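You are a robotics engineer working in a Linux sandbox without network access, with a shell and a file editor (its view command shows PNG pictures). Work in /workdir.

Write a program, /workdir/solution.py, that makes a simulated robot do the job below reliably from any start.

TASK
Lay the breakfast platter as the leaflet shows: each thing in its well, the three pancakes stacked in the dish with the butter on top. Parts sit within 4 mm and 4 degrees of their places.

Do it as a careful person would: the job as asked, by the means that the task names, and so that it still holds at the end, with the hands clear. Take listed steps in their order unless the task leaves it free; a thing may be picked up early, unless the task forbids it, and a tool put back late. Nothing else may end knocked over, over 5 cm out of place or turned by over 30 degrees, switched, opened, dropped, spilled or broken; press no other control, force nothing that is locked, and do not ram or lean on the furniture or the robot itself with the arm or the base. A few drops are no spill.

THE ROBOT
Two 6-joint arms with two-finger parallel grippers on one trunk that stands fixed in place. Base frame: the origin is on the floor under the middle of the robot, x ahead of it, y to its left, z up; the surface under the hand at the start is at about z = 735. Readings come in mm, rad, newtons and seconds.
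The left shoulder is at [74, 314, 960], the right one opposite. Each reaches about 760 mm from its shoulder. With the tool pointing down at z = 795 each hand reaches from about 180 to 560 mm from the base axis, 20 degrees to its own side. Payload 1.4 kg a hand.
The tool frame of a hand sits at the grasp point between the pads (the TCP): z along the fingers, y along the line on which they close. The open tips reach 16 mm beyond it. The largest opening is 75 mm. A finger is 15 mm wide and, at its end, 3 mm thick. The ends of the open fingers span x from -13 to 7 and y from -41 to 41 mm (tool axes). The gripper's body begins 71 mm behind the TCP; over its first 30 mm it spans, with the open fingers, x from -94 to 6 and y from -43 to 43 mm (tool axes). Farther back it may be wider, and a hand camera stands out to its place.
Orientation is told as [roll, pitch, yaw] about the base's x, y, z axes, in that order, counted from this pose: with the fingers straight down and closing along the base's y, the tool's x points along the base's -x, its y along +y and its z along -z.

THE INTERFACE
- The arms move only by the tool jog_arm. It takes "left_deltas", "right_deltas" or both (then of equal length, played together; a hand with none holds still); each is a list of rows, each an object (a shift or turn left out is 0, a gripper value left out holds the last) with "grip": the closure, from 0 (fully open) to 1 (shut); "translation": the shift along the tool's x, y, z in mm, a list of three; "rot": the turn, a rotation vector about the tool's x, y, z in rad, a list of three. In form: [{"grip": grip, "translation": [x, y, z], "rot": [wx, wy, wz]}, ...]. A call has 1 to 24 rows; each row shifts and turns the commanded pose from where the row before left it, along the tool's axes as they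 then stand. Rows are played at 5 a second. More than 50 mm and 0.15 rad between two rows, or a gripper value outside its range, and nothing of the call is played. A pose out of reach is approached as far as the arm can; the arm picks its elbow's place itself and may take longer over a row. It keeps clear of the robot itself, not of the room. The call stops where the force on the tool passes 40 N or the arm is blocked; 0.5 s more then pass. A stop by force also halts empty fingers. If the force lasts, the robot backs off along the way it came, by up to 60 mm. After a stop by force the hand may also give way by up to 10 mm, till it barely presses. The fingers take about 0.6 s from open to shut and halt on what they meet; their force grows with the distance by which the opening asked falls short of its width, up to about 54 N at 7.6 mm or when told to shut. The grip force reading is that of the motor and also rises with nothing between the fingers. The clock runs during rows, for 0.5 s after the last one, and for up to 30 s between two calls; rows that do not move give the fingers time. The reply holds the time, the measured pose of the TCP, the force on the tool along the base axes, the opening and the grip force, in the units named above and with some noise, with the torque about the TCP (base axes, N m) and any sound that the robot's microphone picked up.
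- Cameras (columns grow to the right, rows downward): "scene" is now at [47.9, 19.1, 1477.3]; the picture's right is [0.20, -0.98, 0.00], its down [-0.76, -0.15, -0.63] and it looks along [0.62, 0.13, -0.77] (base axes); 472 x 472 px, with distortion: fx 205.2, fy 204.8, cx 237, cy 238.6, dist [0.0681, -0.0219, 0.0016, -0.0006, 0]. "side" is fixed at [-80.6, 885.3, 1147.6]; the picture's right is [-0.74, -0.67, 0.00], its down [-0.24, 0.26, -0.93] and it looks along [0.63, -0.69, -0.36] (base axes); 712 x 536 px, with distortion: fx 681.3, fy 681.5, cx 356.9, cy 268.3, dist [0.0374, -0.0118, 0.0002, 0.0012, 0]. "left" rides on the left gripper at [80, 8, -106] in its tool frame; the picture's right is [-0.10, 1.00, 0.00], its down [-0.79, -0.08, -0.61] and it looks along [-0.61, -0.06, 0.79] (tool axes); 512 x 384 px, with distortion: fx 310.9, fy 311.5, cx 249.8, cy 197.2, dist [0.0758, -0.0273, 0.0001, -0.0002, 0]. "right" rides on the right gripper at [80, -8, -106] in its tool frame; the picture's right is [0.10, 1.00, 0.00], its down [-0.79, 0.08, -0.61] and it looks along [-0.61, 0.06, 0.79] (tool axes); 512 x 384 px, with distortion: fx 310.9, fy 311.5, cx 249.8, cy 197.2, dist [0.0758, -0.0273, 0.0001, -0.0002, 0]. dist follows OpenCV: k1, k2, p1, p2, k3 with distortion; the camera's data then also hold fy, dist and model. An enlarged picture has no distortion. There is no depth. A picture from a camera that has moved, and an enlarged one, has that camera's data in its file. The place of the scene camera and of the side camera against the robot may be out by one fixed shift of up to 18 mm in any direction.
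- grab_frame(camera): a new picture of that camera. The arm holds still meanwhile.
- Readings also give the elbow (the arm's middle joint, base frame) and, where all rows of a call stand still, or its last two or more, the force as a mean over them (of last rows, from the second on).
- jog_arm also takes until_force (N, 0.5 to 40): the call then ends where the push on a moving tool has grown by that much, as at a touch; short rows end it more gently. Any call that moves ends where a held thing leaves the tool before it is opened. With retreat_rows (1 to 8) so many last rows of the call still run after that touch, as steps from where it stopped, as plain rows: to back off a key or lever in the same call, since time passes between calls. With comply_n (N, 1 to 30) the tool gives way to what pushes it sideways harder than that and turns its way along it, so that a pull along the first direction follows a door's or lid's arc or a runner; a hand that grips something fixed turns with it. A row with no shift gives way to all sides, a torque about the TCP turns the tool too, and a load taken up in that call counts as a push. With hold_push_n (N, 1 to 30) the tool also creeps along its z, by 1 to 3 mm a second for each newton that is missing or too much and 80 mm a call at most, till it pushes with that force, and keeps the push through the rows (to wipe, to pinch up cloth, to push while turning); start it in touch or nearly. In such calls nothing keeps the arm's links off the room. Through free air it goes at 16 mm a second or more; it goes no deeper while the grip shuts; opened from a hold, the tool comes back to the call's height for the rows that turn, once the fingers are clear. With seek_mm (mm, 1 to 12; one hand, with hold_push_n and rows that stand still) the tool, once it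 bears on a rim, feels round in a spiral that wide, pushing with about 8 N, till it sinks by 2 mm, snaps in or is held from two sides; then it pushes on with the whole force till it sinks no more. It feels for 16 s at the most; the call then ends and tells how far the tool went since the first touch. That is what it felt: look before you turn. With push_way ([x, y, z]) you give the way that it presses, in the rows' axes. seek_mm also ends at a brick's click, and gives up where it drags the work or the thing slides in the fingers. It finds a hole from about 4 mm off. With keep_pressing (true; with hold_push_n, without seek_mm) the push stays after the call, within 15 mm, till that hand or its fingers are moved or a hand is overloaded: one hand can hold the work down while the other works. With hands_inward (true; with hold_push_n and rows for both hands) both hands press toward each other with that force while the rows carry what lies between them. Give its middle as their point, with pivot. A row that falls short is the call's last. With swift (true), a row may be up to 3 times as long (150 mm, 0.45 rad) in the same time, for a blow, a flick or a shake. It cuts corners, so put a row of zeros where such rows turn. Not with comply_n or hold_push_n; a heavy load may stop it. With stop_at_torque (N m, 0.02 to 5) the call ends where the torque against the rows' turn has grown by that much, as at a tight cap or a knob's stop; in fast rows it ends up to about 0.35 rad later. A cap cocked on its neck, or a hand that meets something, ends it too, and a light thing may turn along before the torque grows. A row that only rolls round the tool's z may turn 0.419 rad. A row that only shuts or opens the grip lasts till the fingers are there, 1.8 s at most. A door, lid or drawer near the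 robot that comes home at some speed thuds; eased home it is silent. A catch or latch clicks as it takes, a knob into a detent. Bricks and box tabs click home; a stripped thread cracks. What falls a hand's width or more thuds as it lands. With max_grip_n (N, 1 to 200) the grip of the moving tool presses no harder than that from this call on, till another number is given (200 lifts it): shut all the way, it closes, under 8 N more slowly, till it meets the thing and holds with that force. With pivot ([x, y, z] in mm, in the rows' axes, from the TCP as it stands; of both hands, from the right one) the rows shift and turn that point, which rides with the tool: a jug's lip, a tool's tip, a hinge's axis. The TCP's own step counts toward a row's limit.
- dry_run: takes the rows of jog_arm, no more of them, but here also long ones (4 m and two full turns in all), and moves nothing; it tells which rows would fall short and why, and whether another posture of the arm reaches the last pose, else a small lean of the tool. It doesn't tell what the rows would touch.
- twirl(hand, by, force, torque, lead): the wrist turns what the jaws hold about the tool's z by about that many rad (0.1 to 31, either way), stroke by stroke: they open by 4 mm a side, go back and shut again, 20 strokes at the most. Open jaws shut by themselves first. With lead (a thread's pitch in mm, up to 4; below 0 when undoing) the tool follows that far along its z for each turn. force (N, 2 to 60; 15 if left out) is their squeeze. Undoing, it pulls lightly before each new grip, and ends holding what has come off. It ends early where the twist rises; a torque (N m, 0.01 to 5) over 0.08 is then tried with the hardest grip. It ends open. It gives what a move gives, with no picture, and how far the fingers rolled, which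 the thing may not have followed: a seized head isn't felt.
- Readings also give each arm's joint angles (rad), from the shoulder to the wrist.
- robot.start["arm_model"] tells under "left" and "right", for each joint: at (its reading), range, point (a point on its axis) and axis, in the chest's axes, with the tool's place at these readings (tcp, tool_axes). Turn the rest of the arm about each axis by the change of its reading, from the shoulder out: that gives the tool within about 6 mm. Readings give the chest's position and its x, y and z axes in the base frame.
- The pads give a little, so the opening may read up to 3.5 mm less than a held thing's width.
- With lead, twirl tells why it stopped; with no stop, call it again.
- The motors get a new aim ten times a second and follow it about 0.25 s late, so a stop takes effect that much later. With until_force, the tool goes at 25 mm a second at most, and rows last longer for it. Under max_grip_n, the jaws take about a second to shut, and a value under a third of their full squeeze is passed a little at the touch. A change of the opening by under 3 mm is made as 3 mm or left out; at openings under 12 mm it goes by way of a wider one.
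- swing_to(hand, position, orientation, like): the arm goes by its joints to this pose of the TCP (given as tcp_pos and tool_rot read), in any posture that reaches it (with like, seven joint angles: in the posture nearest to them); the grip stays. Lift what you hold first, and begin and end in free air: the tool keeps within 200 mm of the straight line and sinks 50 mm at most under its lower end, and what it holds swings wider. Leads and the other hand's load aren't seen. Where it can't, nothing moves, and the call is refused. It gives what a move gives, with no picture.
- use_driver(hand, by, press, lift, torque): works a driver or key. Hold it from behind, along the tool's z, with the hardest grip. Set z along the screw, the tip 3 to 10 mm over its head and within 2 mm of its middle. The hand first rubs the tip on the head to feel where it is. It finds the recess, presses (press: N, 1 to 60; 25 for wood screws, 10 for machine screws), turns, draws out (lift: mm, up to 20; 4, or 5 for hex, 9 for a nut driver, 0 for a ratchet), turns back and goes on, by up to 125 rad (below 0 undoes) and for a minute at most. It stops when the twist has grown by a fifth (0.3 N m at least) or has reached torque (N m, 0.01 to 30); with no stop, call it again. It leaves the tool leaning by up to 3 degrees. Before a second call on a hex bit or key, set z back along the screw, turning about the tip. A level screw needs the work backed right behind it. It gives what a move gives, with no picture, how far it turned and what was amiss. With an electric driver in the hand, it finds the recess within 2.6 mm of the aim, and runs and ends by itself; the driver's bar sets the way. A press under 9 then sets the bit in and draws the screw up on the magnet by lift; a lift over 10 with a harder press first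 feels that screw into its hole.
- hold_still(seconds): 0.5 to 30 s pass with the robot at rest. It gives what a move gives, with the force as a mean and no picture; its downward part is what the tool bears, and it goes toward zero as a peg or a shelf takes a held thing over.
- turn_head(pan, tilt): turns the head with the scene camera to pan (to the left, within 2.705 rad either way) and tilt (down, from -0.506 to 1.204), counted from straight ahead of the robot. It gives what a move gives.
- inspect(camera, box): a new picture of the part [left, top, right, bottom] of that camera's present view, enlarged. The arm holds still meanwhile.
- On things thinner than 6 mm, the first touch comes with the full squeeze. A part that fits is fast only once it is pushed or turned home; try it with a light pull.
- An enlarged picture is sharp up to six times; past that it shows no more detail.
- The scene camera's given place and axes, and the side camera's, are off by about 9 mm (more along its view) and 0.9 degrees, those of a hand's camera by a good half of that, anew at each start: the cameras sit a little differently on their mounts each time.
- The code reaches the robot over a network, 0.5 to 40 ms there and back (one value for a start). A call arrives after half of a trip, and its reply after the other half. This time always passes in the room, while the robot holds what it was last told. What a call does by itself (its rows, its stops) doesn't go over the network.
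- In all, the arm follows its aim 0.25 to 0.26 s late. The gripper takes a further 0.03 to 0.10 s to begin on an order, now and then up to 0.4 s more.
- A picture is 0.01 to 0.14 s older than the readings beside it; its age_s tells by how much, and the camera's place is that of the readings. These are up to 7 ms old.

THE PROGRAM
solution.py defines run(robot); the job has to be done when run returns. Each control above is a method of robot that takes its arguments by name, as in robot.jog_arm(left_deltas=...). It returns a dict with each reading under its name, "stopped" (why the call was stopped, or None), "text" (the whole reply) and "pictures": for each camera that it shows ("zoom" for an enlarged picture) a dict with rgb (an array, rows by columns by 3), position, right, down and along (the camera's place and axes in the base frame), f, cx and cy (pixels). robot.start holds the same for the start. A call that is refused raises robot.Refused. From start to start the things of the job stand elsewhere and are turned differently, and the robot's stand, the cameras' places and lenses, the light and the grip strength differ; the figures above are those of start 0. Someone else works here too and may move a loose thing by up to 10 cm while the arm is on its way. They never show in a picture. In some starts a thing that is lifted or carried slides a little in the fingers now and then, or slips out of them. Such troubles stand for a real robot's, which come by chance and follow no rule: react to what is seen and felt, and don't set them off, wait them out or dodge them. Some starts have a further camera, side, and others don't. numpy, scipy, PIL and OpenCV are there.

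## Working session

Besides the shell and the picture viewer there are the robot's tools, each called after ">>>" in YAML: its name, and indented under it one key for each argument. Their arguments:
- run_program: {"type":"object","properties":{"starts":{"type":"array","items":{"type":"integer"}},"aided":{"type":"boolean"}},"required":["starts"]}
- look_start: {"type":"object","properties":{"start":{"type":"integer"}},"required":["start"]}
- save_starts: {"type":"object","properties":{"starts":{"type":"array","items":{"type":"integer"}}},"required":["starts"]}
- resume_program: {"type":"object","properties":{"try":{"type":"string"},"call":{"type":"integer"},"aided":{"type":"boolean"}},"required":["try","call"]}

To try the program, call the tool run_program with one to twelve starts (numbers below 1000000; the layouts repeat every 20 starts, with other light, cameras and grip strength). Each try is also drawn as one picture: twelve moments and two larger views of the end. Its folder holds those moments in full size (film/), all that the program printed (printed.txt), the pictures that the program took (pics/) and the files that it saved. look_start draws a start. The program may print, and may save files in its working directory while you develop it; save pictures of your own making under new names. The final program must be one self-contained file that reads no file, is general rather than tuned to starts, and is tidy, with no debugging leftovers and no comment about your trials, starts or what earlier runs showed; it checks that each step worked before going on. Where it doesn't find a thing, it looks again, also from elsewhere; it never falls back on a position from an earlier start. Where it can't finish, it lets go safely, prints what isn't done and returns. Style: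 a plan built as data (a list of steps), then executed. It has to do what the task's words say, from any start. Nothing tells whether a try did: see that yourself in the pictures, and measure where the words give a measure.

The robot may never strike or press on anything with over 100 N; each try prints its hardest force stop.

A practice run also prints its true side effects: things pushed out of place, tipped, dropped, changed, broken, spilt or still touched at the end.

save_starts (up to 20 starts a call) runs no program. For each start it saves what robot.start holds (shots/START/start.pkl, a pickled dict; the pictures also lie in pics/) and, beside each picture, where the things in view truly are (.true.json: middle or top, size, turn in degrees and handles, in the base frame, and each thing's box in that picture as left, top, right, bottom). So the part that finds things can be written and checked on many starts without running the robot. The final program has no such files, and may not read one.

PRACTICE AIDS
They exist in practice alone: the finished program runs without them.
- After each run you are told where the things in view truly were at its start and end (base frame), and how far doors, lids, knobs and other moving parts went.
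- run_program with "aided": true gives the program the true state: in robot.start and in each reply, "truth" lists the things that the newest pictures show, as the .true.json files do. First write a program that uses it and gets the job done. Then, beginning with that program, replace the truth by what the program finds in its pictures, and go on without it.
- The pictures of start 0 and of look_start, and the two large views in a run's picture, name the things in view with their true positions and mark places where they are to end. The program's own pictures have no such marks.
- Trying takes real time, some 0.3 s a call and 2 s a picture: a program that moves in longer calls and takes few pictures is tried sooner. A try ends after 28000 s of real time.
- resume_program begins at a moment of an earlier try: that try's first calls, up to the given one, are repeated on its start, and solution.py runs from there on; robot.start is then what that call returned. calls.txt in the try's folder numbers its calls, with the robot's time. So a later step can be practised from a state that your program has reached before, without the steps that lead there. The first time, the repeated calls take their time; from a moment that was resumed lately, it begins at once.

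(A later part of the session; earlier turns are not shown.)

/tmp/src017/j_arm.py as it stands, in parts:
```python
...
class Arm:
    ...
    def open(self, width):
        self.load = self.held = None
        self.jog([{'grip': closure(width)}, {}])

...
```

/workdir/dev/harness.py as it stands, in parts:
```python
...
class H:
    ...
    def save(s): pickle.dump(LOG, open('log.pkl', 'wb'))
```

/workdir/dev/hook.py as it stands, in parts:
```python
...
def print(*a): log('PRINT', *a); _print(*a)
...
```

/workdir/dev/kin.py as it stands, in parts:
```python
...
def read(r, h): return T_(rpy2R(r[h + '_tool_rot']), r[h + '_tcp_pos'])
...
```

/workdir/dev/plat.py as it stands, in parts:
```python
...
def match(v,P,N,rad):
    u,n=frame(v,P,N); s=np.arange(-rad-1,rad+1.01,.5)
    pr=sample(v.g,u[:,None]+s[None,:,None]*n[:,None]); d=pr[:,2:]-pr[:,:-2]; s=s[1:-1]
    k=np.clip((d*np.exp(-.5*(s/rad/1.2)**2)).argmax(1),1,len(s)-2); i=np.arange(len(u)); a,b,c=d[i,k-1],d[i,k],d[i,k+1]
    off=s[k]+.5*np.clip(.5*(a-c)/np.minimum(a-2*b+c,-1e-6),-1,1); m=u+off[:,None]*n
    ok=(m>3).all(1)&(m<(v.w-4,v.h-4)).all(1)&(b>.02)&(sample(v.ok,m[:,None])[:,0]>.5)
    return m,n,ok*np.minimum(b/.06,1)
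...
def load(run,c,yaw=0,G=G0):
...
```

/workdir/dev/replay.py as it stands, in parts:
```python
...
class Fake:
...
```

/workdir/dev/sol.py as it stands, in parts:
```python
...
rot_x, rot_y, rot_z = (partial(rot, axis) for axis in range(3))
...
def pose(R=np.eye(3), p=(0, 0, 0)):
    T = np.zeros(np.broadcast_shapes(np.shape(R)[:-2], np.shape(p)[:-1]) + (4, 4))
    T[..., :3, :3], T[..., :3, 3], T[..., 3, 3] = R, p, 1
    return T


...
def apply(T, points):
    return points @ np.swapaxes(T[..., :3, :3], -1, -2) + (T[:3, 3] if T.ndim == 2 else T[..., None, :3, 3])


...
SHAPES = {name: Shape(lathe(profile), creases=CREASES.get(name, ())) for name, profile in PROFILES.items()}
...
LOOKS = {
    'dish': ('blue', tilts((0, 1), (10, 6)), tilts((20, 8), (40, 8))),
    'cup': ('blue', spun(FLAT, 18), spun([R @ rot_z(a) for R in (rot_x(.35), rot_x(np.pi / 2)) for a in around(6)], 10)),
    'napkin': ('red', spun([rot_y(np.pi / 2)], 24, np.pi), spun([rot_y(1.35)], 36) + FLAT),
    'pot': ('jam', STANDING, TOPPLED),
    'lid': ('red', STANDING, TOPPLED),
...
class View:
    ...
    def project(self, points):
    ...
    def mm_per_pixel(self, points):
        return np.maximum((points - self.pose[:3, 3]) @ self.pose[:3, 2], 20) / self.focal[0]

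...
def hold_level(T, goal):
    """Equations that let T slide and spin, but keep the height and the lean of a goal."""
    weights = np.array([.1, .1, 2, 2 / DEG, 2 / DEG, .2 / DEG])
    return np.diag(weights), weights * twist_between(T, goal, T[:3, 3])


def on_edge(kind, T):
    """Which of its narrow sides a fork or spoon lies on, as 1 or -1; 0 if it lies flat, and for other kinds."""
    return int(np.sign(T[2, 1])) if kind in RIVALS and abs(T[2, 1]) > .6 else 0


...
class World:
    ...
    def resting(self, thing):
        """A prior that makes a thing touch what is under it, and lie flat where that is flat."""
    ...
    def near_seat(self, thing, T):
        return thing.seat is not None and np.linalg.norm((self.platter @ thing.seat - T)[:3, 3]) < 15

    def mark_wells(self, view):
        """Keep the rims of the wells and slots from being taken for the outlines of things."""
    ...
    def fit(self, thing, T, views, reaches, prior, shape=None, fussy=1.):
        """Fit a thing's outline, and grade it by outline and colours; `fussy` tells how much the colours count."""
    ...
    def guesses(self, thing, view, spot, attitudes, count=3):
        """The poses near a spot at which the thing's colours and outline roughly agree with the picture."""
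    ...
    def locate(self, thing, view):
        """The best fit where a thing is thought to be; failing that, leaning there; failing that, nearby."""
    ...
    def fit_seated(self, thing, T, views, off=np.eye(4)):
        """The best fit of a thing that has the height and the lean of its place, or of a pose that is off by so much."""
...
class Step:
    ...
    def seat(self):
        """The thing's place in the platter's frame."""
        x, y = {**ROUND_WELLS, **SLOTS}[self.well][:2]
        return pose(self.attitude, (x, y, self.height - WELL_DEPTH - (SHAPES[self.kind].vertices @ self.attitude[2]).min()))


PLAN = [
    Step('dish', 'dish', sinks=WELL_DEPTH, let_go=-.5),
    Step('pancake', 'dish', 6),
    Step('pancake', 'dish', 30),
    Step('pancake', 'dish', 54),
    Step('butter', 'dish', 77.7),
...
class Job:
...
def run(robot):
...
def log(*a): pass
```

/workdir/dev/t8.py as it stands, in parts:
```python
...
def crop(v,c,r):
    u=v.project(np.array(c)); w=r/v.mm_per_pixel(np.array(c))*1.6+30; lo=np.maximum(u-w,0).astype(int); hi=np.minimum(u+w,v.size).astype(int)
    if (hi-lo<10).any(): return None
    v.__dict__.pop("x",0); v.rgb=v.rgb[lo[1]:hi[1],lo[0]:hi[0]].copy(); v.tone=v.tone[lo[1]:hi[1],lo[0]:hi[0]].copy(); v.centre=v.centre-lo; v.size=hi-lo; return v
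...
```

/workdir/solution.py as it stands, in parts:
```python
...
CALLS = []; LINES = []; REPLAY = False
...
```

```bash
cd /workdir/dev; cat > de1.py <<'EOF'
import glob,re,pickle,numpy as np,collections,os
rows=[]
for f in sorted(glob.glob('/workdir/runs/0[2-6]*/calls.pkl')):
    d=os.path.dirname(f)
    if int(d.split('/')[-1][:3])<29 or not os.path.exists(d+'/log.txt'): continue
    L=open(d+'/log.txt').read().splitlines()
    if not any(' pick ' in l for l in L): continue
    st,c=pickle.load(open(f,'rb')); se=[]
    for l in L:
        m=re.match(r'\[(\d+)\] settle (\d+) False',l)
        if m: se.append((int(m[1]),int(m[2])))
        m=re.match(r'\[(\d+)\] pick ([a-z ]+) (left|right) \w+ tilt ([\d.]+)',l)
        if m and len(se)>1:
            h=m[3]; a,b=se[-2][0],se[-1][0]
            z=lambda i:c[i-1][2][h+'_tcp_pos'][2]
            F=lambda i:c[i-1][2][h+'_contact_force'][2]
            i=b-se[-1][1]
            rows.append((m[2],d.split('/')[-1],a,z(a)-z(b),z(i)-z(b),z(min(i+1,b))-z(b),F(i)-F(a),max(F(j) for j in range(i,b+1))-F(a),se[-1][1],float(m[4])))
pickle.dump(rows,open('/tmp/de1.pkl','wb'))
g=collections.defaultdict(list)
for r in rows: g[r[0]].append(r[3:])
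np.set_printoptions(precision=1,suppress=True,linewidth=200)
for k,v in g.items():
    v=np.array(v); print(k,len(v),'drop',np.percentile(v[:,0],[0,50,100]),'short',np.percentile(v[:,1],[0,50,90,99,100]),'next',np.percentile(v[:,2],[50,99,100]),'F',np.percentile(v[:,3],[1,50,99,100]),'Fmax',np.percentile(v[:,4],[50,99,100]))
for r in sorted(rows,key=lambda r:-r[4])[:12]: print(r[:3],np.array(r[3:]))
EOF
timeout 500 python de1.py
```

```text
dish 13 drop [18.6 21.6 30. ] short [-2.6  1.   2.3  6.5  7.1] next [0.2 2.2 2.3] F [-1.7  0.3  1.1  1.1] Fmax [0.5 2.3 2.3]
pancake 42 drop [17.6 29.2 31.7] short [-0.6  1.7  3.3  4.4  4.5] next [0.  2.4 2.6] F [-1.9  0.   1.8  2.1] Fmax [0.4 2.3 2.3]
butter 372 drop [17.1 20.3 41.4] short [-0.6  1.9  3.3  4.5  5.7] next [0.  3.2 3.4] F [-1.9  0.1  2.4  3.6] Fmax [0.6 2.9 7.8]
egg cup 21 drop [17.  20.  31.3] short [-0.3  1.8  3.4  7.8  8.8] next [0.4 3.4 3.5] F [-1.1 -0.2  1.6  1.6] Fmax [0.2 1.6 1.6]
cruet 22 drop [16.5 20.2 33.3] short [-1.5  1.8  5.4  6.3  6.4] next [0.  3.9 3.9] F [-0.4  0.4  1.5  1.5] Fmax [0.8 2.5 2.8]
pot 18 drop [17.1 20.9 25.2] short [-1.   2.2  3.9  5.4  5.6] next [1.  3.5 3.5] F [-1.6  0.5  1.3  1.3] Fmax [0.8 1.7 1.8]
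egg 21 drop [16.7 20.3 27.7] short [-1.4  1.3  3.1  4.   4.2] next [0.  3.2 3.2] F [-1.8 -0.3  1.6  1.6] Fmax [0.1 1.7 1.7]
lid 13 drop [16.4 19.9 24.8] short [0.4 2.6 3.9 5.2 5.3] next [0.3 3.2 3.3] F [-0.7  0.2  0.8  0.8] Fmax [0.5 2.7 2.9]
cup 10 drop [20.9 39.1 48.5] short [0.3 3.1 4.6 7.6 7.9] next [0.  3.9 4. ] F [-2.3  0.2  1.2  1.3] Fmax [0.4 1.4 1.4]
napkin 14 drop [16.8 19.7 26. ] short [-0.4  0.8  2.8  3.2  3.3] next [0.  0.5 0.5] F [-1.2 -0.3  1.   1.1] Fmax [0.4 1.4 1.4]
spoon 24 drop [16.9 20.8 32. ] short [-0.3  1.8  3.2  4.7  4.9] next [0.  3.9 4.2] F [-0.9  0.1  1.5  1.6] Fmax [0.6 2.5 2.5]
fork 17 drop [12.7 20.5 30.1] short [-0.9  2.   3.7  4.9  5.1] next [0.  2.9 3. ] F [-1.5  0.1  1.3  1.4] Fmax [0.4 1.4 1.4]
('egg cup', '032_start51', 347) [31.3  8.8 -3.8 -0.2 -0.2  4.  29.3]
('cup', '062_start169', 447) [39.1  7.9  2.6  0.5  1.4  4.   0.2]
('dish', '032_start51', 67) [21.4  7.1 -3.7  0.8  1.   5.  24.9]
('cruet', '062_start164', 309) [19.1  6.4 -1.5  0.6  0.8  4.  48. ]
('cruet', '062_start164', 282) [21.1  5.8  3.6  1.4  1.4  7.  14.7]
('butter', '044_start101', 385) [23.4  5.7  0.  -0.9  0.1  1.  27.8]
('pot', '062_start169', 322) [25.2  5.6  0.   0.7  0.7  1.  13.3]
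('butter', '045_start106', 337) [20.4  5.6  3.2  0.1  0.8  6.   0.3]
('cruet', '062_start165', 300) [16.5  5.5  3.9 -0.3  1.1  6.  49.6]
('lid', '062_start171', 544) [16.4  5.3  0.   0.2  0.4  1.  12.5]
('fork', '033_start98', 477) [20.4  5.1  0.   0.1  0.1  1.  12. ]
('butter', '045_start106', 304) [23.   5.1  2.9  2.3  3.1  4.   7.3]
```

```bash
cd /workdir; sed -n '505,557p' runs/062_start160/log.txt | grep -v -E 'settle|bow' | cut -c1-250; echo ......; sed -n '626,678p' runs/062_start160/log.txt | grep -v -E 'settle|bow' | cut -c1-250
```

```text
[609] held egg p[521.4 -11.5 835.4] z[-0.   -0.01  1.  ] g0.97 m0.97 s0.81 [-0.7 -0.   0.9] [-0.1 -0.4  0.1]
[611] anchor [-0.9  1.2  0.1] [-0. -0. -0.]
[611] held egg p[523.2 -12.3 806. ] z[ 0. -0.  1.] g0.99 m0.99 s0.81 [-0.2  0.   0.4] [-0.1 -0.   0.1]
[614] above [0.2 0.1 0. ]
[616] down [-0.4 -0.2 -1.9] 1.50
[617] opened 16 [ 0.1 -0.   0.1]
[619] PRINT egg: practice: forgotten
[628] anchor [-0.1  0.   0. ] [-0. -0.  0.]
[628] spot egg p[ 738.8 -479.1  759.4] z[ 0.02 -0.86  0.51] g0.65 m0.65 s1.00
[628] confirm butter p[420.1 120.4 828.2] z[-0.  0.  1.] g1.00 m1.00 s0.57 [-1.  -0.9 -0. ] 0.90
[628] confirm cruet p[533.9  79.6 790.1] z[ 0. -0.  1.] g0.79 m0.79 s1.00 [-0.  -0.5 -0. ] 0.11
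[628] confirm cup p[ 584.  -163.7  772.5] z[-0.01 -0.    1.  ] g0.93 m0.93 s1.00 [-0.1  0.  -0. ] -0.05
[628] confirm pot p[533.3 162.4 765. ] z[ 0. -0.  1.] g0.99 m0.99 s1.00 [-0.  -0.1 -0. ] -0.10
[628] confirm egg cup p[522.7 -11.2 764.4] z[-0. -0.  1.] g0.21 m0.36 s1.00 [-0.4  0.4 -0. ] 0.06
[631] anchor [0.  0.2 0.3] [-0. -0.  0.]
[631] measure egg cup p[508.8 -31.3 769.2] z[-0.6  -0.78  0.19] g1.00 m1.00 s1.00
[635] anchor [-0.  -0.6  0.6] [ 0. -0. -0.]
[635] measure egg cup p[508.7 -31.5 767.9] z[-0.6  -0.79  0.16] g0.87 m0.99,0.76 s1.00,1.00
[635] confirm napkin p[ 389.3 -116.   758.9] z[ 1.   -0.03 -0.01] g0.89 m0.89 s1.00 [-0.2  0.1 -0.1] 0.23
[635] confirm lid p[ 368.3 -321.5  756.4] z[ 0.   -0.02  1.  ] g1.00 m1.00 s1.00 [-0.1  0.1 -0. ] -0.06
[635] confirm spoon p[ 384.  -231.6  750.8] z[0.01 0.   1.  ] g0.79 m0.79 s1.00 [-0.1  0.1 -0. ] 0.03
[635] confirm fork p[ 386.2 -176.1  750.7] z[0.01 0.   1.  ] g0.94 m0.94 s1.00 [-0.1  0.1 -0. ] -0.02
[635] spot egg p[510.  -12.1 811.3] z[0.44 0.02 0.9 ] g0.81 m0.81 s1.00
[639] anchor [-0.4  0.5  0.1] [-0.  -0.  -0.1]
[639] measure egg p[459.5 -69.2 769.6] z[0.75 0.53 0.4 ] g1.00 m1.00 s0.81
[642] anchor [-0.2  0.   0.5] [-0. -0. -0.]
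[642] measure egg p[458.7 -73.1 764.4] z[ 0.13 -0.72 -0.68] g0.99 m0.98,0.99 s0.79,1.00
[647] anchor [-1.1  1.9 -0.1] [-0.  -0.1  0.1]
[647] measure egg p[458.7 -73.5 764.7] z[ 0.18 -0.69 -0.7 ] g0.97 m1.00,0.98,0.94 s0.79,1.00,1.00
[647] cost 2.87
[651] measure egg p[458.5 -73.3 765.2] z[ 0.18 -0.71 -0.68] g0.98 m0.99,0.94,1.00 s1.00,1.00,1.00
[651] cost 1.80
[659] pick egg right False tilt 7.21 open 64.60 miss [-0.2  0.6 -0.7] opening 41.30 13.70
[662] anchor [-0.  -0.6  0.3] [ 0. -0.  0.]
[662] held egg p[ 503.3 -115.3  801.4] z[ 0.96  0.   -0.29] g0.99 m0.99 s0.83 [0.4 0.1 1.4] [-0.   0.7 -0. ]
[665] above [0.7 0.  0. ]
[666] down [0.8 0.2 0.8] 0
[667] opened 16 [ 0.1 -0.1  0.1]
[670] anchor [-0.6 -0.   0. ] [0. 0. 0.]
[670] measure egg p[ 504.3 -121.3  761.4] z[ 0.94 -0.01 -0.35] g1.00 m1.00 s1.00
[670] error egg cup [-15.2 -18.5   3.9] 80.74
[670] cost 7.68
[672] anchor [-1.3  1.4  0.7] [-0.1 -0.1  0. ]
[672] measure egg cup p[508.9 -31.4 767.9] z[-0.59 -0.79  0.16] g0.88 m0.99,0.77,0.89 s1.00,1.00,1.00
[672] cost 6.58
[679] pick egg cup right False tilt 45.96 open 64.00 miss [-0.3 -0.2 -0.8] opening 40.30 26.50
......
[783] anchor [ 0.  -0.2  0.9] [-0.  -0.   0.1]
[783] held egg p[520.3 -11.4 824.8] z[-0.15 -0.1   0.98] g0.90 m0.90 s0.78 [-2.7  0.1  3.7] [ 0.1 11.4  0.1]
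[785] anchor [-0.2  0.5  0.4] [ 0.  -0.   0.1]
[785] held egg p[523.  -10.3 835.4] z[0.01 0.   1.  ] g0.92 m0.92 s0.78 [-0.3 -0.1  0.2] [ 0.1 -0.3  0.1]
[787] anchor [-0.2 -0.9 -0.1] [ 0. -0.  0.]
[787] held egg p[522.4 -11.4 806.1] z[0.01 0.   1.  ] g0.97 m0.97 s0.78 [-0.1 -0.   0.1] [ 0.1 -0.2  0.1]
[788] above [ 0.6 -0.3  0. ]
[790] down [ 0.8 -0.3  1. ] 1.50
[791] opened 16 [-0.  -0.1  0.2]
[794] anchor [0.  0.3 0.4] [-0.   0.  -0.1]
[794]   options p[517.9 -15.1 788.4] z[-0.68 -0.46 -0.57] g0.63 m0.63 s1.00 0.14 p[521.1 -13.5 800.3] z[-0.19 -0.15  0.97] g0.61 m0.61 s1.00 0
[794] measure egg p[521.1 -13.5 800.3] z[-0.19 -0.15  0.97] g0.61 m0.61 s1.00
[794] missing egg p[520.8 -12.8 800.9] z[-0.25  0.02  0.97] g0.63 m0.63 s1.00
[794] PRINT egg: the egg is not where it was
[804] anchor [-0.1  0.   0. ] [-0. -0.  0.]
[804] spot egg p[ 740.9 -478.9  756.8] z[0.19 0.98 0.08] g0.64 m0.68 s1.00
[804] confirm butter p[420.  120.5 828.2] z[-0. -0.  1.] g1.00 m1.00 s0.57 [-1.  -0.8 -0. ] 0.65
[804] confirm cruet p[533.9  79.6 790.1] z[ 0. -0.  1.] g0.80 m0.80 s1.00 [-0.  -0.6 -0. ] 0.12
[804] confirm cup p[ 583.9 -163.7  772.5] z[-0.01  0.    1.  ] g0.94 m0.94 s1.00 [-0.1 -0.  -0. ] -0.14
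[804] confirm pot p[533.3 162.4 765. ] z[ 0. -0.  1.] g0.99 m0.99 s1.00 [-0.  -0.2 -0. ] -0.05
[804] confirm egg cup p[523.  -11.7 764.4] z[-0. -0.  1.] g0.25 m0.35 s1.00 [-0.1  0.4  0. ] 0.03
[807] anchor [-0.2 -0.1  0.3] [-0.  -0.   0.1]
[807] measure egg cup p[518.7 -37.4 768.8] z[-0.34 -0.92  0.16] g0.97 m0.97 s0.96
[810] anchor [0.  0.1 0.3] [-0.  0. -0.]
[810] measure egg cup p[518.8 -37.7 767.8] z[-0.35 -0.92  0.16] g0.94 m0.96,0.92 s0.96,1.00
[810] confirm napkin p[ 389.5 -116.1  758.9] z[ 1.   -0.03 -0.01] g0.91 m0.91 s1.00 [ 0.1 -0.  -0. ] 0.09
[810] confirm lid p[ 368.2 -321.5  756.4] z[ 0.   -0.02  1.  ] g1.00 m1.00 s1.00 [-0.1  0.1 -0. ] -0.05
[810] confirm spoon p[ 384.  -231.6  750.8] z[0.01 0.   1.  ] g0.80 m0.80 s1.00 [-0.1  0.2 -0. ] -0.00
[810] confirm fork p[ 386.2 -176.1  750.7] z[0.01 0.   1.  ] g0.92 m0.92 s1.00 [-0.1  0.1 -0. ] -0.02
[810]   options p[528.9 -12.2 795.1] z[ 1.    0.05 -0.02] g0.82 m0.82 s1.00 0.14 p[524.9 -12.2 800.3] z[0.21 0.06 0.98] g0.80 m0.80 s1.00 0
[810] spot egg p[524.9 -12.2 800.3] z[0.21 0.06 0.98] g0.80 m0.80 s1.00
[813] anchor [-0.5  0.1  0.4] [-0. -0. -0.]
[813] measure egg p[482.4 -95.2 763.3] z[-0.37 -0.92 -0.09] g0.97 m0.97 s0.76
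[816] anchor [-0.7 -0.8  0.3] [-0.  0. -0.]
[816] measure egg p[482.6 -94.7 763.9] z[-0.44 -0.9  -0.07] g0.97 m0.95,0.98 s0.75,0.93
[821] anchor [-1.1  1.9 -0.1] [-0.  -0.1  0.1]
[821] measure egg p[483.8 -95.3 763.4] z[-0.11 -0.92 -0.37] g0.94 m0.88,0.98,0.95 s0.76,0.94,1.00
[821] cost 7.09
[823] anchor [-0.1  0.3  0.5] [ 0.  -0.1  0.1]
[823] measure egg cup p[518.8 -37.7 767.9] z[-0.35 -0.93  0.16] g0.93 m0.95,0.91,0.91 s0.96,1.00,0.85
[823] cost 5.95
[838] PRINT egg cup: the fingers did not get down around the egg cup
[840] cost 9.63
[842] anchor [-0.6  0.6  0.4] [ 0.  -0.1  0. ]
[842] measure egg cup p[518.8 -37.6 767.8] z[-0.34 -0.93  0.15] g0.91 m0.92,0.91,0.90 s1.00,0.85,0.85
[842] cost 8.72
[846] pick egg cup right False tilt 46.29 open 64.00 miss [-0.4  0.2 -0.7] opening 40.20 26.70
```

```bash
cd /workdir/dev; cat > dump2.py <<'EOF'
"""dump (tag, call, truth, world, thing, view, extra) at spot / measure calls"""
import sys, pickle, copy, glob, types, numpy as np, io, contextlib
import sol as N
from replay import Fake, Stop
d=sys.argv[1]; kinds=sys.argv[2].split(',')
S=types.ModuleType('S'); sys.modules['S']=S; exec(compile(open(f'/workdir/runs/{d}/solution.py').read(),'S','exec'),S.__dict__); S.REPLAY=True
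out=[]
def keep(tag,s,thing,view):
    if thing.kind in kinds and len(S.CALLS)>20:
        tr=None
        for n,k,r in S.CALLS[::-1]:
            t=[t for t in r.get('truth') or [] if t['name'].endswith(thing.kind)]
            if t: tr=t[0]; break
        saved=[(t,t.views) for t in s.world.things]
        for t in s.world.things:
            if t is not thing: t.views=[]
        w,th,v=copy.deepcopy((s.world,thing,view)); w.__class__=N.World
        for t,vs in saved: t.views=vs
        for t in w.things+w.fixtures+[w.slab]: t.__class__=N.Thing
        for x in th.views+[v]: x.__class__=N.View
        out.append((tag,len(S.CALLS),tr,w,th,v))
f,g=S.Job.spot,S.Job.measure
def spot(s,thing,view,*a): keep('spot',s,thing,view); return f(s,thing,view,*a)
def measure(s,thing,view): keep('measure',s,thing,view); return g(s,thing,view)
S.Job.spot,S.Job.measure=spot,measure
with contextlib.redirect_stdout(io.StringIO()):
    try: S.run(Fake(d,int(sys.argv[3]) if len(sys.argv)>3 else 10**9))
    except Stop: pass
pickle.dump(out,open(f'/tmp/d2_{d}.pkl','wb')); print(d,len(out),len(S.CALLS))
EOF
(time python dump2.py 062_start160 'egg,egg cup') 2>&1 | tail -4 & (time python dump2.py 062_start164 'egg,egg cup,spoon') 2>&1 | tail -4; wait; ls -la /tmp/d2_*
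```

```text
real	3m53.535s
user	3m43.274s
sys	0m2.837s

real	4m49.427s
user	5m8.410s
sys	0m3.724s
-rw-r--r-- 1 agent agent 804934661 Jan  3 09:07 /tmp/d2_062_start160.pkl
-rw-r--r-- 1 agent agent 678183065 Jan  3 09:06 /tmp/d2_062_start164.pkl
```

```bash
cd /workdir/dev; cat src/d_vision.py; cat src/b_shapes.py
```

```text
# ---------------------------------------------------------------- pictures and outline fitting

TONE_AXES = np.array([[.3, .55, .15], [.7, -1.3, .6], [.5, .5, -1]], np.float32).T     # lightness, pinkness, yellowness
CONTRAST = np.array([1, 2, 1.8], np.float32)                                           # their weights in an edge
LIGHTER, STEELIER = np.array([(1, 0, 0), (.6, 1.4, -1.4)], np.float32)                 # two ways in which a tone can change


def sample(image, uv):
    flat = uv.astype(np.float32).reshape(len(uv), -1, 2)
    values = cv2.remap(image, flat[..., 0], flat[..., 1], cv2.INTER_LINEAR, borderMode=cv2.BORDER_REPLICATE)
    return values.reshape(uv.shape[:-1] + image.shape[2:])


class View:
    """A picture with its lens. `told` is the camera's pose as read, `pose` the best estimate of it."""

    def __init__(self, picture, camera):
        self.camera, self.rgb = camera, picture['rgb']
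        self.focal = np.array([picture['f'], picture.get('fy', picture['f'])], float)
        self.centre = np.array([picture['cx'], picture['cy']], float)
        self.lens = np.array(picture['dist'], float) if picture.get('dist') is not None else None
        self.size = np.array(self.rgb.shape[1::-1])
        u, _, vt = np.linalg.svd(np.stack([picture['right'], picture['down'], picture['along']], 1))
        self.told = self.pose = pose(u @ vt, picture['position'])
        self.slack = 1.         # how far the whole view may be off
        self.blockers = []      # triangles that hide what lies behind them
        self.taken = None       # pixels whose edges belong to something else
        self.tone = np.log(cv2.GaussianBlur(self.rgb.astype(np.float32), (0, 0), .7) + 10) @ TONE_AXES

    def project(self, points):
        d = (points - self.pose[:3, 3]) @ self.pose[:3, :3]
        x = np.clip(d[..., :2] / np.maximum(d[..., 2:], 1e-3), -3, 3)
        if self.lens is not None:
            k1, k2, p1, p2 = self.lens[:4]
            a, b = x[..., 0], x[..., 1]
            r2 = np.minimum(a * a + b * b, 2.5)
            g = 1 + k1 * r2 + k2 * r2 * r2
            x = np.stack([a * g + 2 * p1 * a * b + p2 * (r2 + 2 * a * a), b * g + p1 * (r2 + 2 * b * b) + 2 * p2 * a * b], -1)
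        return x * self.focal + self.centre

    def rays(self, uv):
        x = (np.asarray(uv, float) - self.centre) / self.focal
        if self.lens is not None:
            x = cv2.undistortPoints(x.reshape(-1, 1, 2), np.eye(3), self.lens).reshape(x.shape)
        return np.concatenate([x, np.ones(x.shape[:-1] + (1,))], -1) @ self.pose[:3, :3].T

    def on_plane(self, uv, z):
        d = self.rays(uv)
        return self.pose[:3, 3] + d * (z - self.pose[2, 3]) / np.minimum(d[..., 2:], -1e-3)

    def mm_per_pixel(self, points):
        return np.maximum((points - self.pose[:3, 3]) @ self.pose[:3, 2], 20) / self.focal[0]

    def contains(self, uv, margin=3):
        return ((uv > margin) & (uv < self.size - 1 - margin)).all(-1)

    def sees(self, points, triangles=(), skin=1.):
        """Which points lie in the picture with no triangle in front of them."""
        seen = self.contains(self.project(points))
        seen[seen] = unhidden(self.pose[:3, 3], points[seen], triangles, skin)
        return seen


def unhidden(eye, points, triangles, skin=1.):
    """Which points have no triangle more than `skin` mm in front of them."""
    seen, d = np.ones(len(points), bool), (points - eye).astype(np.float32)
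    reach = 1 - skin / np.linalg.norm(d, axis=1, keepdims=True)
    for corners in triangles:
        a, b, c = (corners - eye).astype(np.float32).transpose(1, 0, 2)
        ab, bc, ca = np.cross(a, b), np.cross(b, c), np.cross(c, a)
        volume = (a * bc).sum(1)
        front, todo = volume < 0, np.flatnonzero(seen)
        u, v, w = d[todo] @ ab[front].T, d[todo] @ bc[front].T, d[todo] @ ca[front].T
        seen[todo] = ~((u <= 0) & (v <= 0) & (w <= 0) & ((u + v + w) * reach[todo] < volume[front])).any(1)
    return seen


def outline(shape, T, view, hiding=(), count=160):
    """Points on the shape's visible edges, their directions, their keys (see find_edges), and the share in sight."""
    eye = apply(inverse(T), view.pose[:3, 3])
    facing = (((eye - shape.vertices[shape.faces[:, 0]]) * shape.normals).sum(1) > 0)[shape.beside]
    chosen = np.flatnonzero((facing[:, 0] != facing[:, 1]) | (shape.creased & facing[:, 0]))
    a, b = shape.vertices[shape.edges[chosen]].transpose(1, 0, 2)
    length = np.linalg.norm(np.cross(b - a, unit(a - eye)), axis=1)
    run = np.cumsum(length)
    at = (np.arange(count) + .5) * run[-1] / count
    k = np.searchsorted(run, at)
    t, face = (run[k] - at) / length[k], shape.beside[chosen[k], 0]
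    points, along = apply(T, b[k] + t[:, None] * (a - b)[k]), unit((b - a)[k]) @ T[:3, :3].T
    across = unit(np.cross(along, points - view.pose[:3, 3]))
    inward = np.sign(((apply(T, shape.vertices[shape.faces[face]].mean(1)) - points) * across).sum(1))
    keys = np.outer(inward * (shape.colours[face] == 'steel'), STEELIER)
    own = [apply(T, shape.vertices)[shape.faces]]
    seen = view.sees(points + .1 * across, own, 2.5) | view.sees(points - .1 * across, own, 2.5)
    in_picture = view.contains(view.project(points))
    whole = seen.sum() + .8 * (~in_picture).sum()
    seen[seen] = view.sees(points[seen], hiding)
    return points[seen], along[seen], keys[seen], seen.sum() / max(whole, 1)


def find_edges(view, points, along, keys, reach):
    """Search across each model edge for the picture's edge, within about `reach` mm.

    Returns the direction of the search, how far the edge lies that way, and its strength.
    A key tells how the tone has to change in that direction; where it is zero, any change will do.
    """
    across = unit(np.cross(along, points - view.pose[:3, 3]))
    uv = view.project(points)
    step = view.project(points + .1 * across) - uv
    scale = np.linalg.norm(step, axis=1) / .1 + 1e-6
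    tangent = unit(view.project(points + .1 * along) - uv)
    span = np.maximum(reach * scale, 1.5)
    pitch = np.maximum(span / 12, .5)
    s = np.arange(-16, 17) * pitch[:, None]
    line = uv[:, None] + s[..., None] * unit(step)[:, None]
    profile = sum(sample(view.tone, line + k * tangent[:, None]) for k in (-1.5, 0, 1.5)) / 3
    change, s, keyed = profile[:, 2:] - profile[:, :-2], s[:, 1:-1], keys.any(1)
    strength = np.where(keyed[:, None], (change * keys[:, None]).sum(-1), np.linalg.norm(change * CONTRAST, axis=-1))
    peak = np.pad((strength[:, 1:-1] >= strength[:, :-2]) & (strength[:, 1:-1] > strength[:, 2:]), ((0, 0), (1, 1)))
    merit = peak * np.sqrt(np.maximum(strength, 0)) * np.exp(-.5 * (s / span[:, None]) ** 2)
    i, k = np.arange(len(uv)), np.clip(merit.argmax(1), 1, s.shape[1] - 2)
    a, b, c = strength[i, k - 1], strength[i, k], strength[i, k + 1]
    offset = s[i, k] + pitch * np.clip(.5 * (a - c) / np.minimum(a - 2 * b + c, -1e-6), -1, 1)
    uv = uv + offset[:, None] * unit(step)
    found = (merit.max(1) > 0) & view.contains(uv)
    if view.taken is not None:
        found &= keyed | (sample(view.taken, uv) == 0)
    return across, offset / scale, np.maximum(b, 0) * found


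def clearness(strength):
    return np.clip((strength - .012) / .04, 0, 1)


@dataclass
class Fit:
    pose: np.ndarray
    information: np.ndarray     # inverse covariance of a twist about the pose's origin
    match: list                 # for each view, the share of the edges in sight that were found
    sight: list                 # for each view, the share of the edges that are in sight
    closeness: float            # 1 if every edge lies exactly on the picture's
    contrast: float             # how strong the picture's edges are where the model's lie
    colour: float = 0.          # of a thing: how well its colours agree, 0 to 1
    grade: float = 0.           # of a thing: outline and colours together, 0 to 1

    @property
    def merit(self):
        return self.grade + .5 * self.closeness


def fit_edges(T, views, edges_of, reaches, prior=None):
    """Move T until the model's edges lie on those of the pictures.

    edges_of(T, view, reach) gives (points, directions, keys, share in sight);
    prior(T) gives weighted rows (A, b) of further equations A x = b for the twist x.
    """
    shifts = np.zeros((len(views), 3))
    for reach in reaches:
        about, terms, sight = T[:3, 3], [], []
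        for view, shift in zip(views, shifts):
            points, along, keys, share = edges_of(shifted(T, shift), view, reach)
            sight.append(share)
            if len(points) < 6:
                terms.append((np.zeros((1, 6)), np.zeros(1), np.zeros(1), np.ones(1)))
                continue
            across, offset, strength = find_edges(view, points, along, keys, reach)
            J = np.c_[across, np.cross(points - shift - about, across)]
            terms.append((J, offset + across @ shift, strength, view.mm_per_pixel(points)))
        A, b = prior(T) if prior else (np.zeros((0, 6)), np.zeros(0))
        x = np.zeros(6)
        for softness in (1, .5, .3, .3):
            H, g, parts = A.T @ A + np.diag([.003] * 3 + [4.] * 3), A.T @ b, []
            for view, shift, (J, offset, strength, pixel) in zip(views, shifts, terms):
                miss = (offset - J @ x - J[:, :3] @ shift) / (softness * reach + .3 * pixel)
                weighted = J.T * (clearness(strength) / (1 + miss ** 2) ** 2 / (.3 + .1 * reach + pixel) ** 2)
                Hv, gv = weighted @ J, weighted @ offset
                K = np.linalg.inv(Hv[:3, :3] + np.eye(3) / view.slack ** 2 * (len(views) > 1 or prior is not None or 1e6))
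                H, g = H + Hv - Hv[:, :3] @ K @ Hv[:3], g + gv - Hv[:, :3] @ K @ gv[:3]
                parts.append((K, Hv, gv))
            x = np.linalg.solve(H, g)
            shifts = np.array([K @ (gv[:3] - Hv[:3] @ x) for K, Hv, gv in parts])
        T = twisted(T, x, about)
    misses = [(np.abs(offset - J @ x - J[:, :3] @ shift) / (.45 + .7 * pixel), strength)
              for shift, (J, offset, strength, pixel) in zip(shifts, terms)]
    match = [np.mean(clearness(strength) * (miss < 1)) for miss, strength in misses]
    closeness = np.mean([np.mean(clearness(strength) / (1 + 16 * miss ** 2)) for miss, strength in misses])
    contrast = np.mean([np.mean(np.sqrt(strength) * np.exp(-1.5 * miss ** 2)) for miss, strength in misses])
    return Fit(T, H, match, sight, closeness, contrast)


def best_of(fits):
    return max(fits, key=lambda fit: fit.merit)


def pull_toward(T, goal, mm, rad):
    """Equations that keep T near a goal."""
    weights = np.repeat([1 / mm, 1 / rad], 3)
    return np.diag(weights), weights * twist_between(T, goal, T[:3, 3])


# ---------------------------------------------------------------- shapes of the things

def lathe(profile, sides=40):
    """Rings and their colours for a turned part; profile rows are (radius, z, colour up to the next row)."""
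    a = around(sides)
    return ([np.c_[r * np.cos(a), r * np.sin(a), z + 0 * a] for r, z, _ in profile], [row[2] for row in profile])


def bar(x0, x1, width, z0, z1, colour, bevel=0., y=0.):
    """Rings for a bar along x with rounded edges."""
    a = np.repeat(around(4), 3) + np.tile([0, np.pi / 4, np.pi / 2], 4)
    corner = np.sign(np.repeat(np.c_[np.cos(around(4) + .8), np.sin(around(4) + .8)], 3, 0))
    half, bevel = np.array([width, z1 - z0]) / 2, max(bevel, .05)

    def ring(x, radius, scale=1):
        return np.c_[x + 0 * a, (corner * (half - bevel) + radius * np.c_[np.cos(a), np.sin(a)]) * scale + (y, (z0 + z1) / 2)]
    rings = [ring(x0, 0, 0), ring(x0, .01), ring(x0 + .3 * bevel, .7 * bevel), ring(x0 + bevel, bevel),
             ring(x1 - bevel, bevel), ring(x1 - .3 * bevel, .7 * bevel), ring(x1, .01), ring(x1, 0, 0)]
    return rings, [colour] * 8


def bowl(centre, radii, colour):
    """Rings for the lower half of an ellipsoid."""
    rings, colours = lathe([(np.sin(a), -np.cos(a), colour) for a in np.linspace(0, np.pi / 2, 5)] + [(0, 0, '')], 20)
    return [ring * radii + centre for ring in rings], colours


def tube(path, radius, colour):
    """Rings for a round rod along a path of (x, z) points."""
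    path = np.insert(np.array(path, float), 1, 0, axis=1)
    normals = np.cross((0, 1, 0), unit(np.gradient(path, axis=0)))
    a = around(8)[:, None]
    return [p + radius * (np.cos(a) * n + np.sin(a) * (0, 1, 0)) for p, n in zip(path, normals)], [colour] * len(path)


class Shape:
    """A coloured triangle mesh with its origin half way up, and the edges that show in a picture."""

    def __init__(self, *parts, creases=()):
        vertices, faces, colours = [], [], []
        for rings, ring_colours in parts:
            n, first = len(rings[0]), len(vertices)
            vertices += list(np.vstack(rings))
            for i, colour in enumerate(ring_colours[:-1]):
                for j in range(n):
                    a, b = first + i * n + j, first + i * n + (j + 1) % n
                    faces += [(a, b, b + n), (a, b + n, a + n)]
                    colours += [colour] * 2
        V = np.array(vertices)
        self.height = np.ptp(V[:, 2])
        self.vertices = V = V - UP * (V[:, 2].min() + self.height / 2)
        self.radius = np.linalg.norm(V, axis=1).max()
        self.rough = None       # a stand-in without the fine parts that could mislead a fit from afar
        faces = np.array(faces)
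        normals = np.cross(V[faces[:, 1]] - V[faces[:, 0]], V[faces[:, 2]] - V[faces[:, 0]])
        area = np.linalg.norm(normals, axis=1) / 2
        real = area > 1e-7
        self.faces, self.normals, self.colours, area = faces[real], unit(normals[real]), np.array(colours)[real], area[real]
        sides = {}
        for f, face in enumerate(self.faces.tolist()):
            for k in range(3):
                sides.setdefault(tuple(sorted((face[k], face[k - 1]))), []).append(f)
        table = np.array([edge + tuple(pair) for edge, pair in sides.items() if len(pair) == 2])
        self.edges, self.beside = table[:, :2], table[:, 2:]
        ring_of = self.edges // len(parts[0][0][0])
        self.creased = (ring_of[:, 0] == ring_of[:, 1]) & np.isin(ring_of[:, 0], creases)
        count = int(min(area.sum(), 40000))
        picked = np.searchsorted(np.cumsum(area), (np.arange(count) + .5) * area.sum() / count)
        rng = np.random.default_rng(0)
        self.point_face = picked = rng.permutation(picked)
        self.points = np.einsum('nk,nkd->nd', rng.dirichlet((1, 1, 1), count), V[self.faces[picked]])

    def squeezed(self, direction, factor):
        """A copy that is scaled along one direction."""
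        S, shape = np.eye(3) + (factor - 1) * np.outer(direction, direction), copy.copy(self)
        shape.vertices, shape.points, shape.normals = self.vertices @ S, self.points @ S, unit(self.normals @ np.linalg.inv(S))
        return shape
```

```bash
cd /workdir/dev; cat > eg8.py <<'EOF'
import sys,pickle,numpy as np,copy
from sol import *
np.set_printoptions(precision=2,suppress=True,linewidth=200)
for d in sys.argv[1:]:
    D=pickle.load(open(f'/tmp/d2_{d}.pkl','rb'))
    for tag,call,tr,w,th,v in D:
        if th.kind=='spoon': continue
        egg=[t for t in w.things if t.kind=='egg'][0]; cup=[t for t in w.things if t.kind=='egg cup'][0]
        egg.seat=PLAN[8].seat; seat=w.platter@egg.seat
        if cup.pose is None or np.linalg.norm((cup.pose-seat)[:2,3])>5: continue
        w.mark_wells(v)
        there=egg.pose is not None and w.near_seat(egg,egg.pose)
        f=w.fit_seated(egg,seat,[v])
        g=w.fit(egg,f.pose,[v],(1.5,1),lambda T: hold_level(T,f.pose))
        print(d,tag,call,th.kind,v.camera,'egg', 'lost' if egg.pose is None else there,'seated g%.2f m%.2f col%.2f s%.2f fussy g%.2f'%(f.grade,f.match[0],f.colour,f.sight[0],g.grade),(f.pose-seat)[:3,3])
        if tag=='spot' and th.kind=='egg':
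            for T in w.guesses(egg,v,seat[:3,3],LOOKS['egg'][1]):
                f=w.fit(egg,T,[v],(4,3,2,1.5,1),w.resting(egg)); print('    guess',(T-seat)[:3,3],(f.pose-seat)[:3,3],'%.2f %.2f'%(f.grade,f.merit))
    del D
EOF
python eg8.py 062_start160 062_start164
```

```text
062_start160 measure 435 egg cup left egg False seated g0.34 m0.34 col0.23 s0.84 fussy g0.33 [-0.17  0.3   0.02]
062_start160 measure 440 egg cup right egg False seated g0.52 m0.52 col0.26 s0.57 fussy g0.52 [ 1.09 -1.88  0.  ]
062_start160 measure 563 egg left egg False seated g0.00 m0.00 col0.00 s0.00 fussy g0.00 [0. 0. 0.]
062_start160 measure 567 egg left egg False seated g0.00 m0.00 col0.00 s0.00 fussy g0.00 [0. 0. 0.]
062_start160 measure 570 egg left egg False seated g0.00 m0.00 col0.00 s0.00 fussy g0.00 [0. 0. 0.]
062_start160 measure 572 egg left egg False seated g0.00 m0.00 col0.00 s0.00 fussy g0.00 [0. 0. 0.]
062_start160 measure 589 egg left egg True seated g1.00 m1.00 col0.35 s0.76 fussy g1.00 [-0.3   3.86 -0.47]
062_start160 measure 592 egg left egg True seated g0.40 m0.40 col0.61 s0.93 fussy g0.44 [-0.52 -1.28 -0.  ]
062_start160 measure 595 egg left egg True seated g0.59 m0.59 col0.48 s0.86 fussy g0.60 [-1.22  1.61  0.1 ]
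062_start160 measure 599 egg right egg True seated g0.73 m0.73 col0.66 s1.00 fussy g0.75 [-2.13  2.67  0.01]
062_start160 spot 628 egg scene egg lost seated g0.83 m0.83 col0.56 s0.98 fussy g0.84 [-1.44  1.37 -0.03]
    guess [  7.72   0.69 -10.89] [ 11.61   1.21 -17.34] 0.80 1.07
    guess [ 1.56  1.78 -5.07] [  5.32   1.19 -10.14] 0.80 1.07
    guess [-1.11  0.03 -6.81] [ 1.55  1.06 -9.1 ] 0.73 0.99
062_start160 measure 631 egg cup left egg lost seated g0.34 m0.34 col0.26 s1.00 fussy g0.37 [2.19 1.16 0.02]
062_start160 measure 720 egg cup left egg False seated g0.29 m0.29 col0.23 s0.84 fussy g0.27 [ 0.68 -0.19  0.01]
062_start160 measure 725 egg cup right egg False seated g0.45 m0.45 col0.21 s0.68 fussy g0.45 [ 1.33 -2.49 -0.03]
062_start160 measure 727 egg right egg False seated g0.24 m0.43 col0.19 s0.17 fussy g0.18 [-1.63  5.29 -0.  ]
062_start160 measure 732 egg left egg False seated g0.32 m0.32 col0.19 s0.78 fussy g0.31 [0.63 0.76 0.03]
062_start160 measure 737 egg right egg False seated g0.41 m0.41 col0.31 s0.56 fussy g0.43 [-1.21 -1.83 -0.02]
062_start160 measure 759 egg right egg True seated g0.99 m0.99 col0.37 s0.81 fussy g0.98 [-0.62 -0.49 -0.02]
062_start160 measure 762 egg right egg True seated g0.52 m0.52 col0.58 s0.89 fussy g0.55 [-0.66  1.94  0.05]
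062_start160 measure 764 egg right egg True seated g0.70 m0.70 col0.46 s0.80 fussy g0.69 [-1.54  0.44  0.04]
062_start160 measure 769 egg left egg True seated g0.97 m0.97 col0.50 s0.91 fussy g0.95 [-0.53  4.66 -0.31]
062_start160 measure 794 egg left egg True seated g0.61 m0.61 col0.83 s1.00 fussy g0.59 [-0.94  0.02 -0.  ]
062_start160 spot 804 egg scene egg lost seated g0.81 m0.81 col0.61 s0.96 fussy g0.82 [ 0.98  0.8  -0.03]
    guess [  7.74   0.69 -10.91] [ 12.33   0.86 -15.18] 0.82 1.10
    guess [ 4.11 -0.26 -5.15] [ 6.85  0.84 -9.08] 0.79 1.05
    guess [  4.52   1.04 -10.32] [  1.95   0.24 -10.56] 0.77 0.98
062_start160 measure 807 egg cup left egg lost seated g0.19 m0.19 col0.27 s1.00 fussy g0.19 [ 0.42 -0.29 -0.  ]
062_start160 measure 885 egg cup left egg False seated g0.29 m0.29 col0.22 s0.82 fussy g0.31 [-2.69  0.14 -0.03]
062_start160 measure 890 egg cup right egg False seated g0.48 m0.48 col0.20 s0.88 fussy g0.41 [ 0.47 -5.01 -0.1 ]
062_start160 measure 892 egg right egg False seated g0.65 m0.65 col0.12 s0.54 fussy g0.34 [ 0.84 -1.65 -0.02]
062_start160 measure 911 egg right egg True seated g0.71 m0.71 col0.68 s1.00 fussy g0.74 [-1.7   0.62 -0.05]
062_start160 measure 913 egg right egg True seated g0.55 m0.55 col0.42 s0.78 fussy g0.55 [2.29 0.77 0.06]
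062_start160 measure 917 egg right egg True seated g0.95 m0.95 col0.46 s0.82 fussy g0.95 [-1.43  1.53  0.01]
062_start160 measure 922 egg left egg True seated g0.53 m0.53 col0.47 s0.93 fussy g0.51 [-1.06  0.84 -0.01]
062_start160 measure 944 egg left egg True seated g0.65 m0.65 col0.83 s1.00 fussy g0.68 [ 0.49  0.61 -0.02]
062_start160 measure 947 egg left egg True seated g0.94 m0.94 col0.52 s0.86 fussy g0.95 [ 1.98  0.96 -0.05]
062_start160 measure 950 egg left egg True seated g0.98 m0.98 col0.43 s1.00 fussy g0.98 [ 1.47 -1.7  -0.09]
062_start164 measure 272 egg cup left egg False seated g0.40 m0.40 col0.22 s1.00 fussy g0.37 [-1.79  1.25 -0.  ]
062_start164 measure 276 egg cup left egg False seated g0.02 m0.49 col0.00 s0.79 fussy g0.01 [ 1.08 -0.45 -0.08]
062_start164 measure 375 egg left egg False seated g0.09 m0.58 col0.01 s0.54 fussy g0.04 [  5.92 -15.82   0.04]
062_start164 measure 379 egg left egg False seated g0.00 m0.00 col0.00 s0.00 fussy g0.00 [0. 0. 0.]
062_start164 measure 382 egg left egg False seated g0.18 m0.41 col0.19 s0.13 fussy g0.17 [ 0.45  4.78 -0.01]
062_start164 measure 385 egg left egg False seated g0.00 m0.00 col0.00 s0.00 fussy g0.00 [0. 0. 0.]
062_start164 spot 417 egg scene egg lost seated g0.78 m0.78 col0.63 s1.00 fussy g0.78 [-1.1   0.11 -0.02]
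    guess [-0.61 -1.66 -7.18] [-0.12 -0.31 -8.45] 0.80 1.05
    guess [ 3.2  -1.67 -5.31] [ 3.76 -0.43 -8.11] 0.78 1.01
    guess [  6.2   -1.17 -11.39] [ 10.26  -1.4  -17.16] 0.75 1.01
062_start164 measure 420 egg right egg True seated g0.89 m0.89 col0.55 s1.00 fussy g0.90 [-1.46  2.21  0.16]
062_start164 measure 425 egg left egg True seated g0.98 m0.98 col0.40 s0.79 fussy g0.98 [-1.05  0.08  0.06]
062_start164 measure 427 egg left egg True seated g0.93 m0.93 col0.76 s1.00 fussy g0.93 [-1.01  0.07 -0.03]
062_start164 measure 432 egg right egg True seated g0.95 m0.95 col0.70 s1.00 fussy g0.96 [-1.61  0.57 -0.16]
062_start164 measure 450 egg right egg True seated g0.96 m0.96 col0.65 s1.00 fussy g0.96 [-1.09 -0.12 -0.06]
062_start164 measure 453 egg right egg True seated g0.89 m0.89 col0.48 s0.81 fussy g0.90 [-1.13  1.37 -0.01]
062_start164 measure 457 egg left egg True seated g0.92 m0.92 col0.58 s0.97 fussy g0.93 [-0.53 -0.14  0.11]
```

```bash
cd /workdir/dev; cat > sp6.py <<'EOF'
import sys,pickle,numpy as np,copy
from PIL import Image
from sol import *
np.set_printoptions(precision=2,suppress=True,linewidth=200)
tiles=[]; keep=[]
for d in sys.argv[1:]:
    D=pickle.load(open(f'/tmp/d2_{d}.pkl','rb'))
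    for tag,call,tr,w,th,v in D:
        if th.kind!='spoon' or th.pose is None or on_edge('spoon',th.pose): continue
        w.mark_wells(v)
        T=w.locate(th,v).pose; out=[]
        for sh in ('spoon','spoon on edge'):
            for R in (np.eye(3),rot_x(np.pi)):
                f=w.fit(th,T@pose(R),[v],(4,3,2,1.5,1,1),w.resting(th),SHAPES[sh],.4); out.append('%.2f/%.2f'%(f.grade,f.merit))
        print(d,tag,call,tr and tr['tilt'],v.camera,out)
        c=v.project(apply(T,np.array([45.,0,0]))); r=int(40/v.mm_per_pixel(T[:3,3]))
        tiles.append(Image.fromarray(v.rgb.astype(np.uint8)).crop((int(c[0]-r),int(c[1]-r),int(c[0]+r),int(c[1]+r))).resize((260,260),Image.LANCZOS))
    del D
sh=Image.new('RGB',(260*5,260*((len(tiles)+4)//5)))
for i,t in enumerate(tiles): sh.paste(t,(260*(i%5),260*(i//5)))
sh.save('/workdir/pics/sp6.png')
EOF
python sp6.py 062_start164
```

```text
062_start164 measure 563 0 right ['0.98/1.30', '0.94/1.25', '0.98/1.30', '0.96/1.26']
062_start164 measure 624 180 left ['0.69/0.91', '0.92/1.23', '0.88/1.16', '0.98/1.36']
062_start164 measure 647 165 left ['0.78/0.96', '0.79/0.97', '0.77/0.97', '0.82/1.01']
062_start164 measure 650 165 left ['0.93/1.20', '0.92/1.16', '0.88/1.15', '0.91/1.19']
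062_start164 measure 654 165 left ['0.70/0.87', '0.80/1.00', '0.69/0.88', '0.89/1.11']
```

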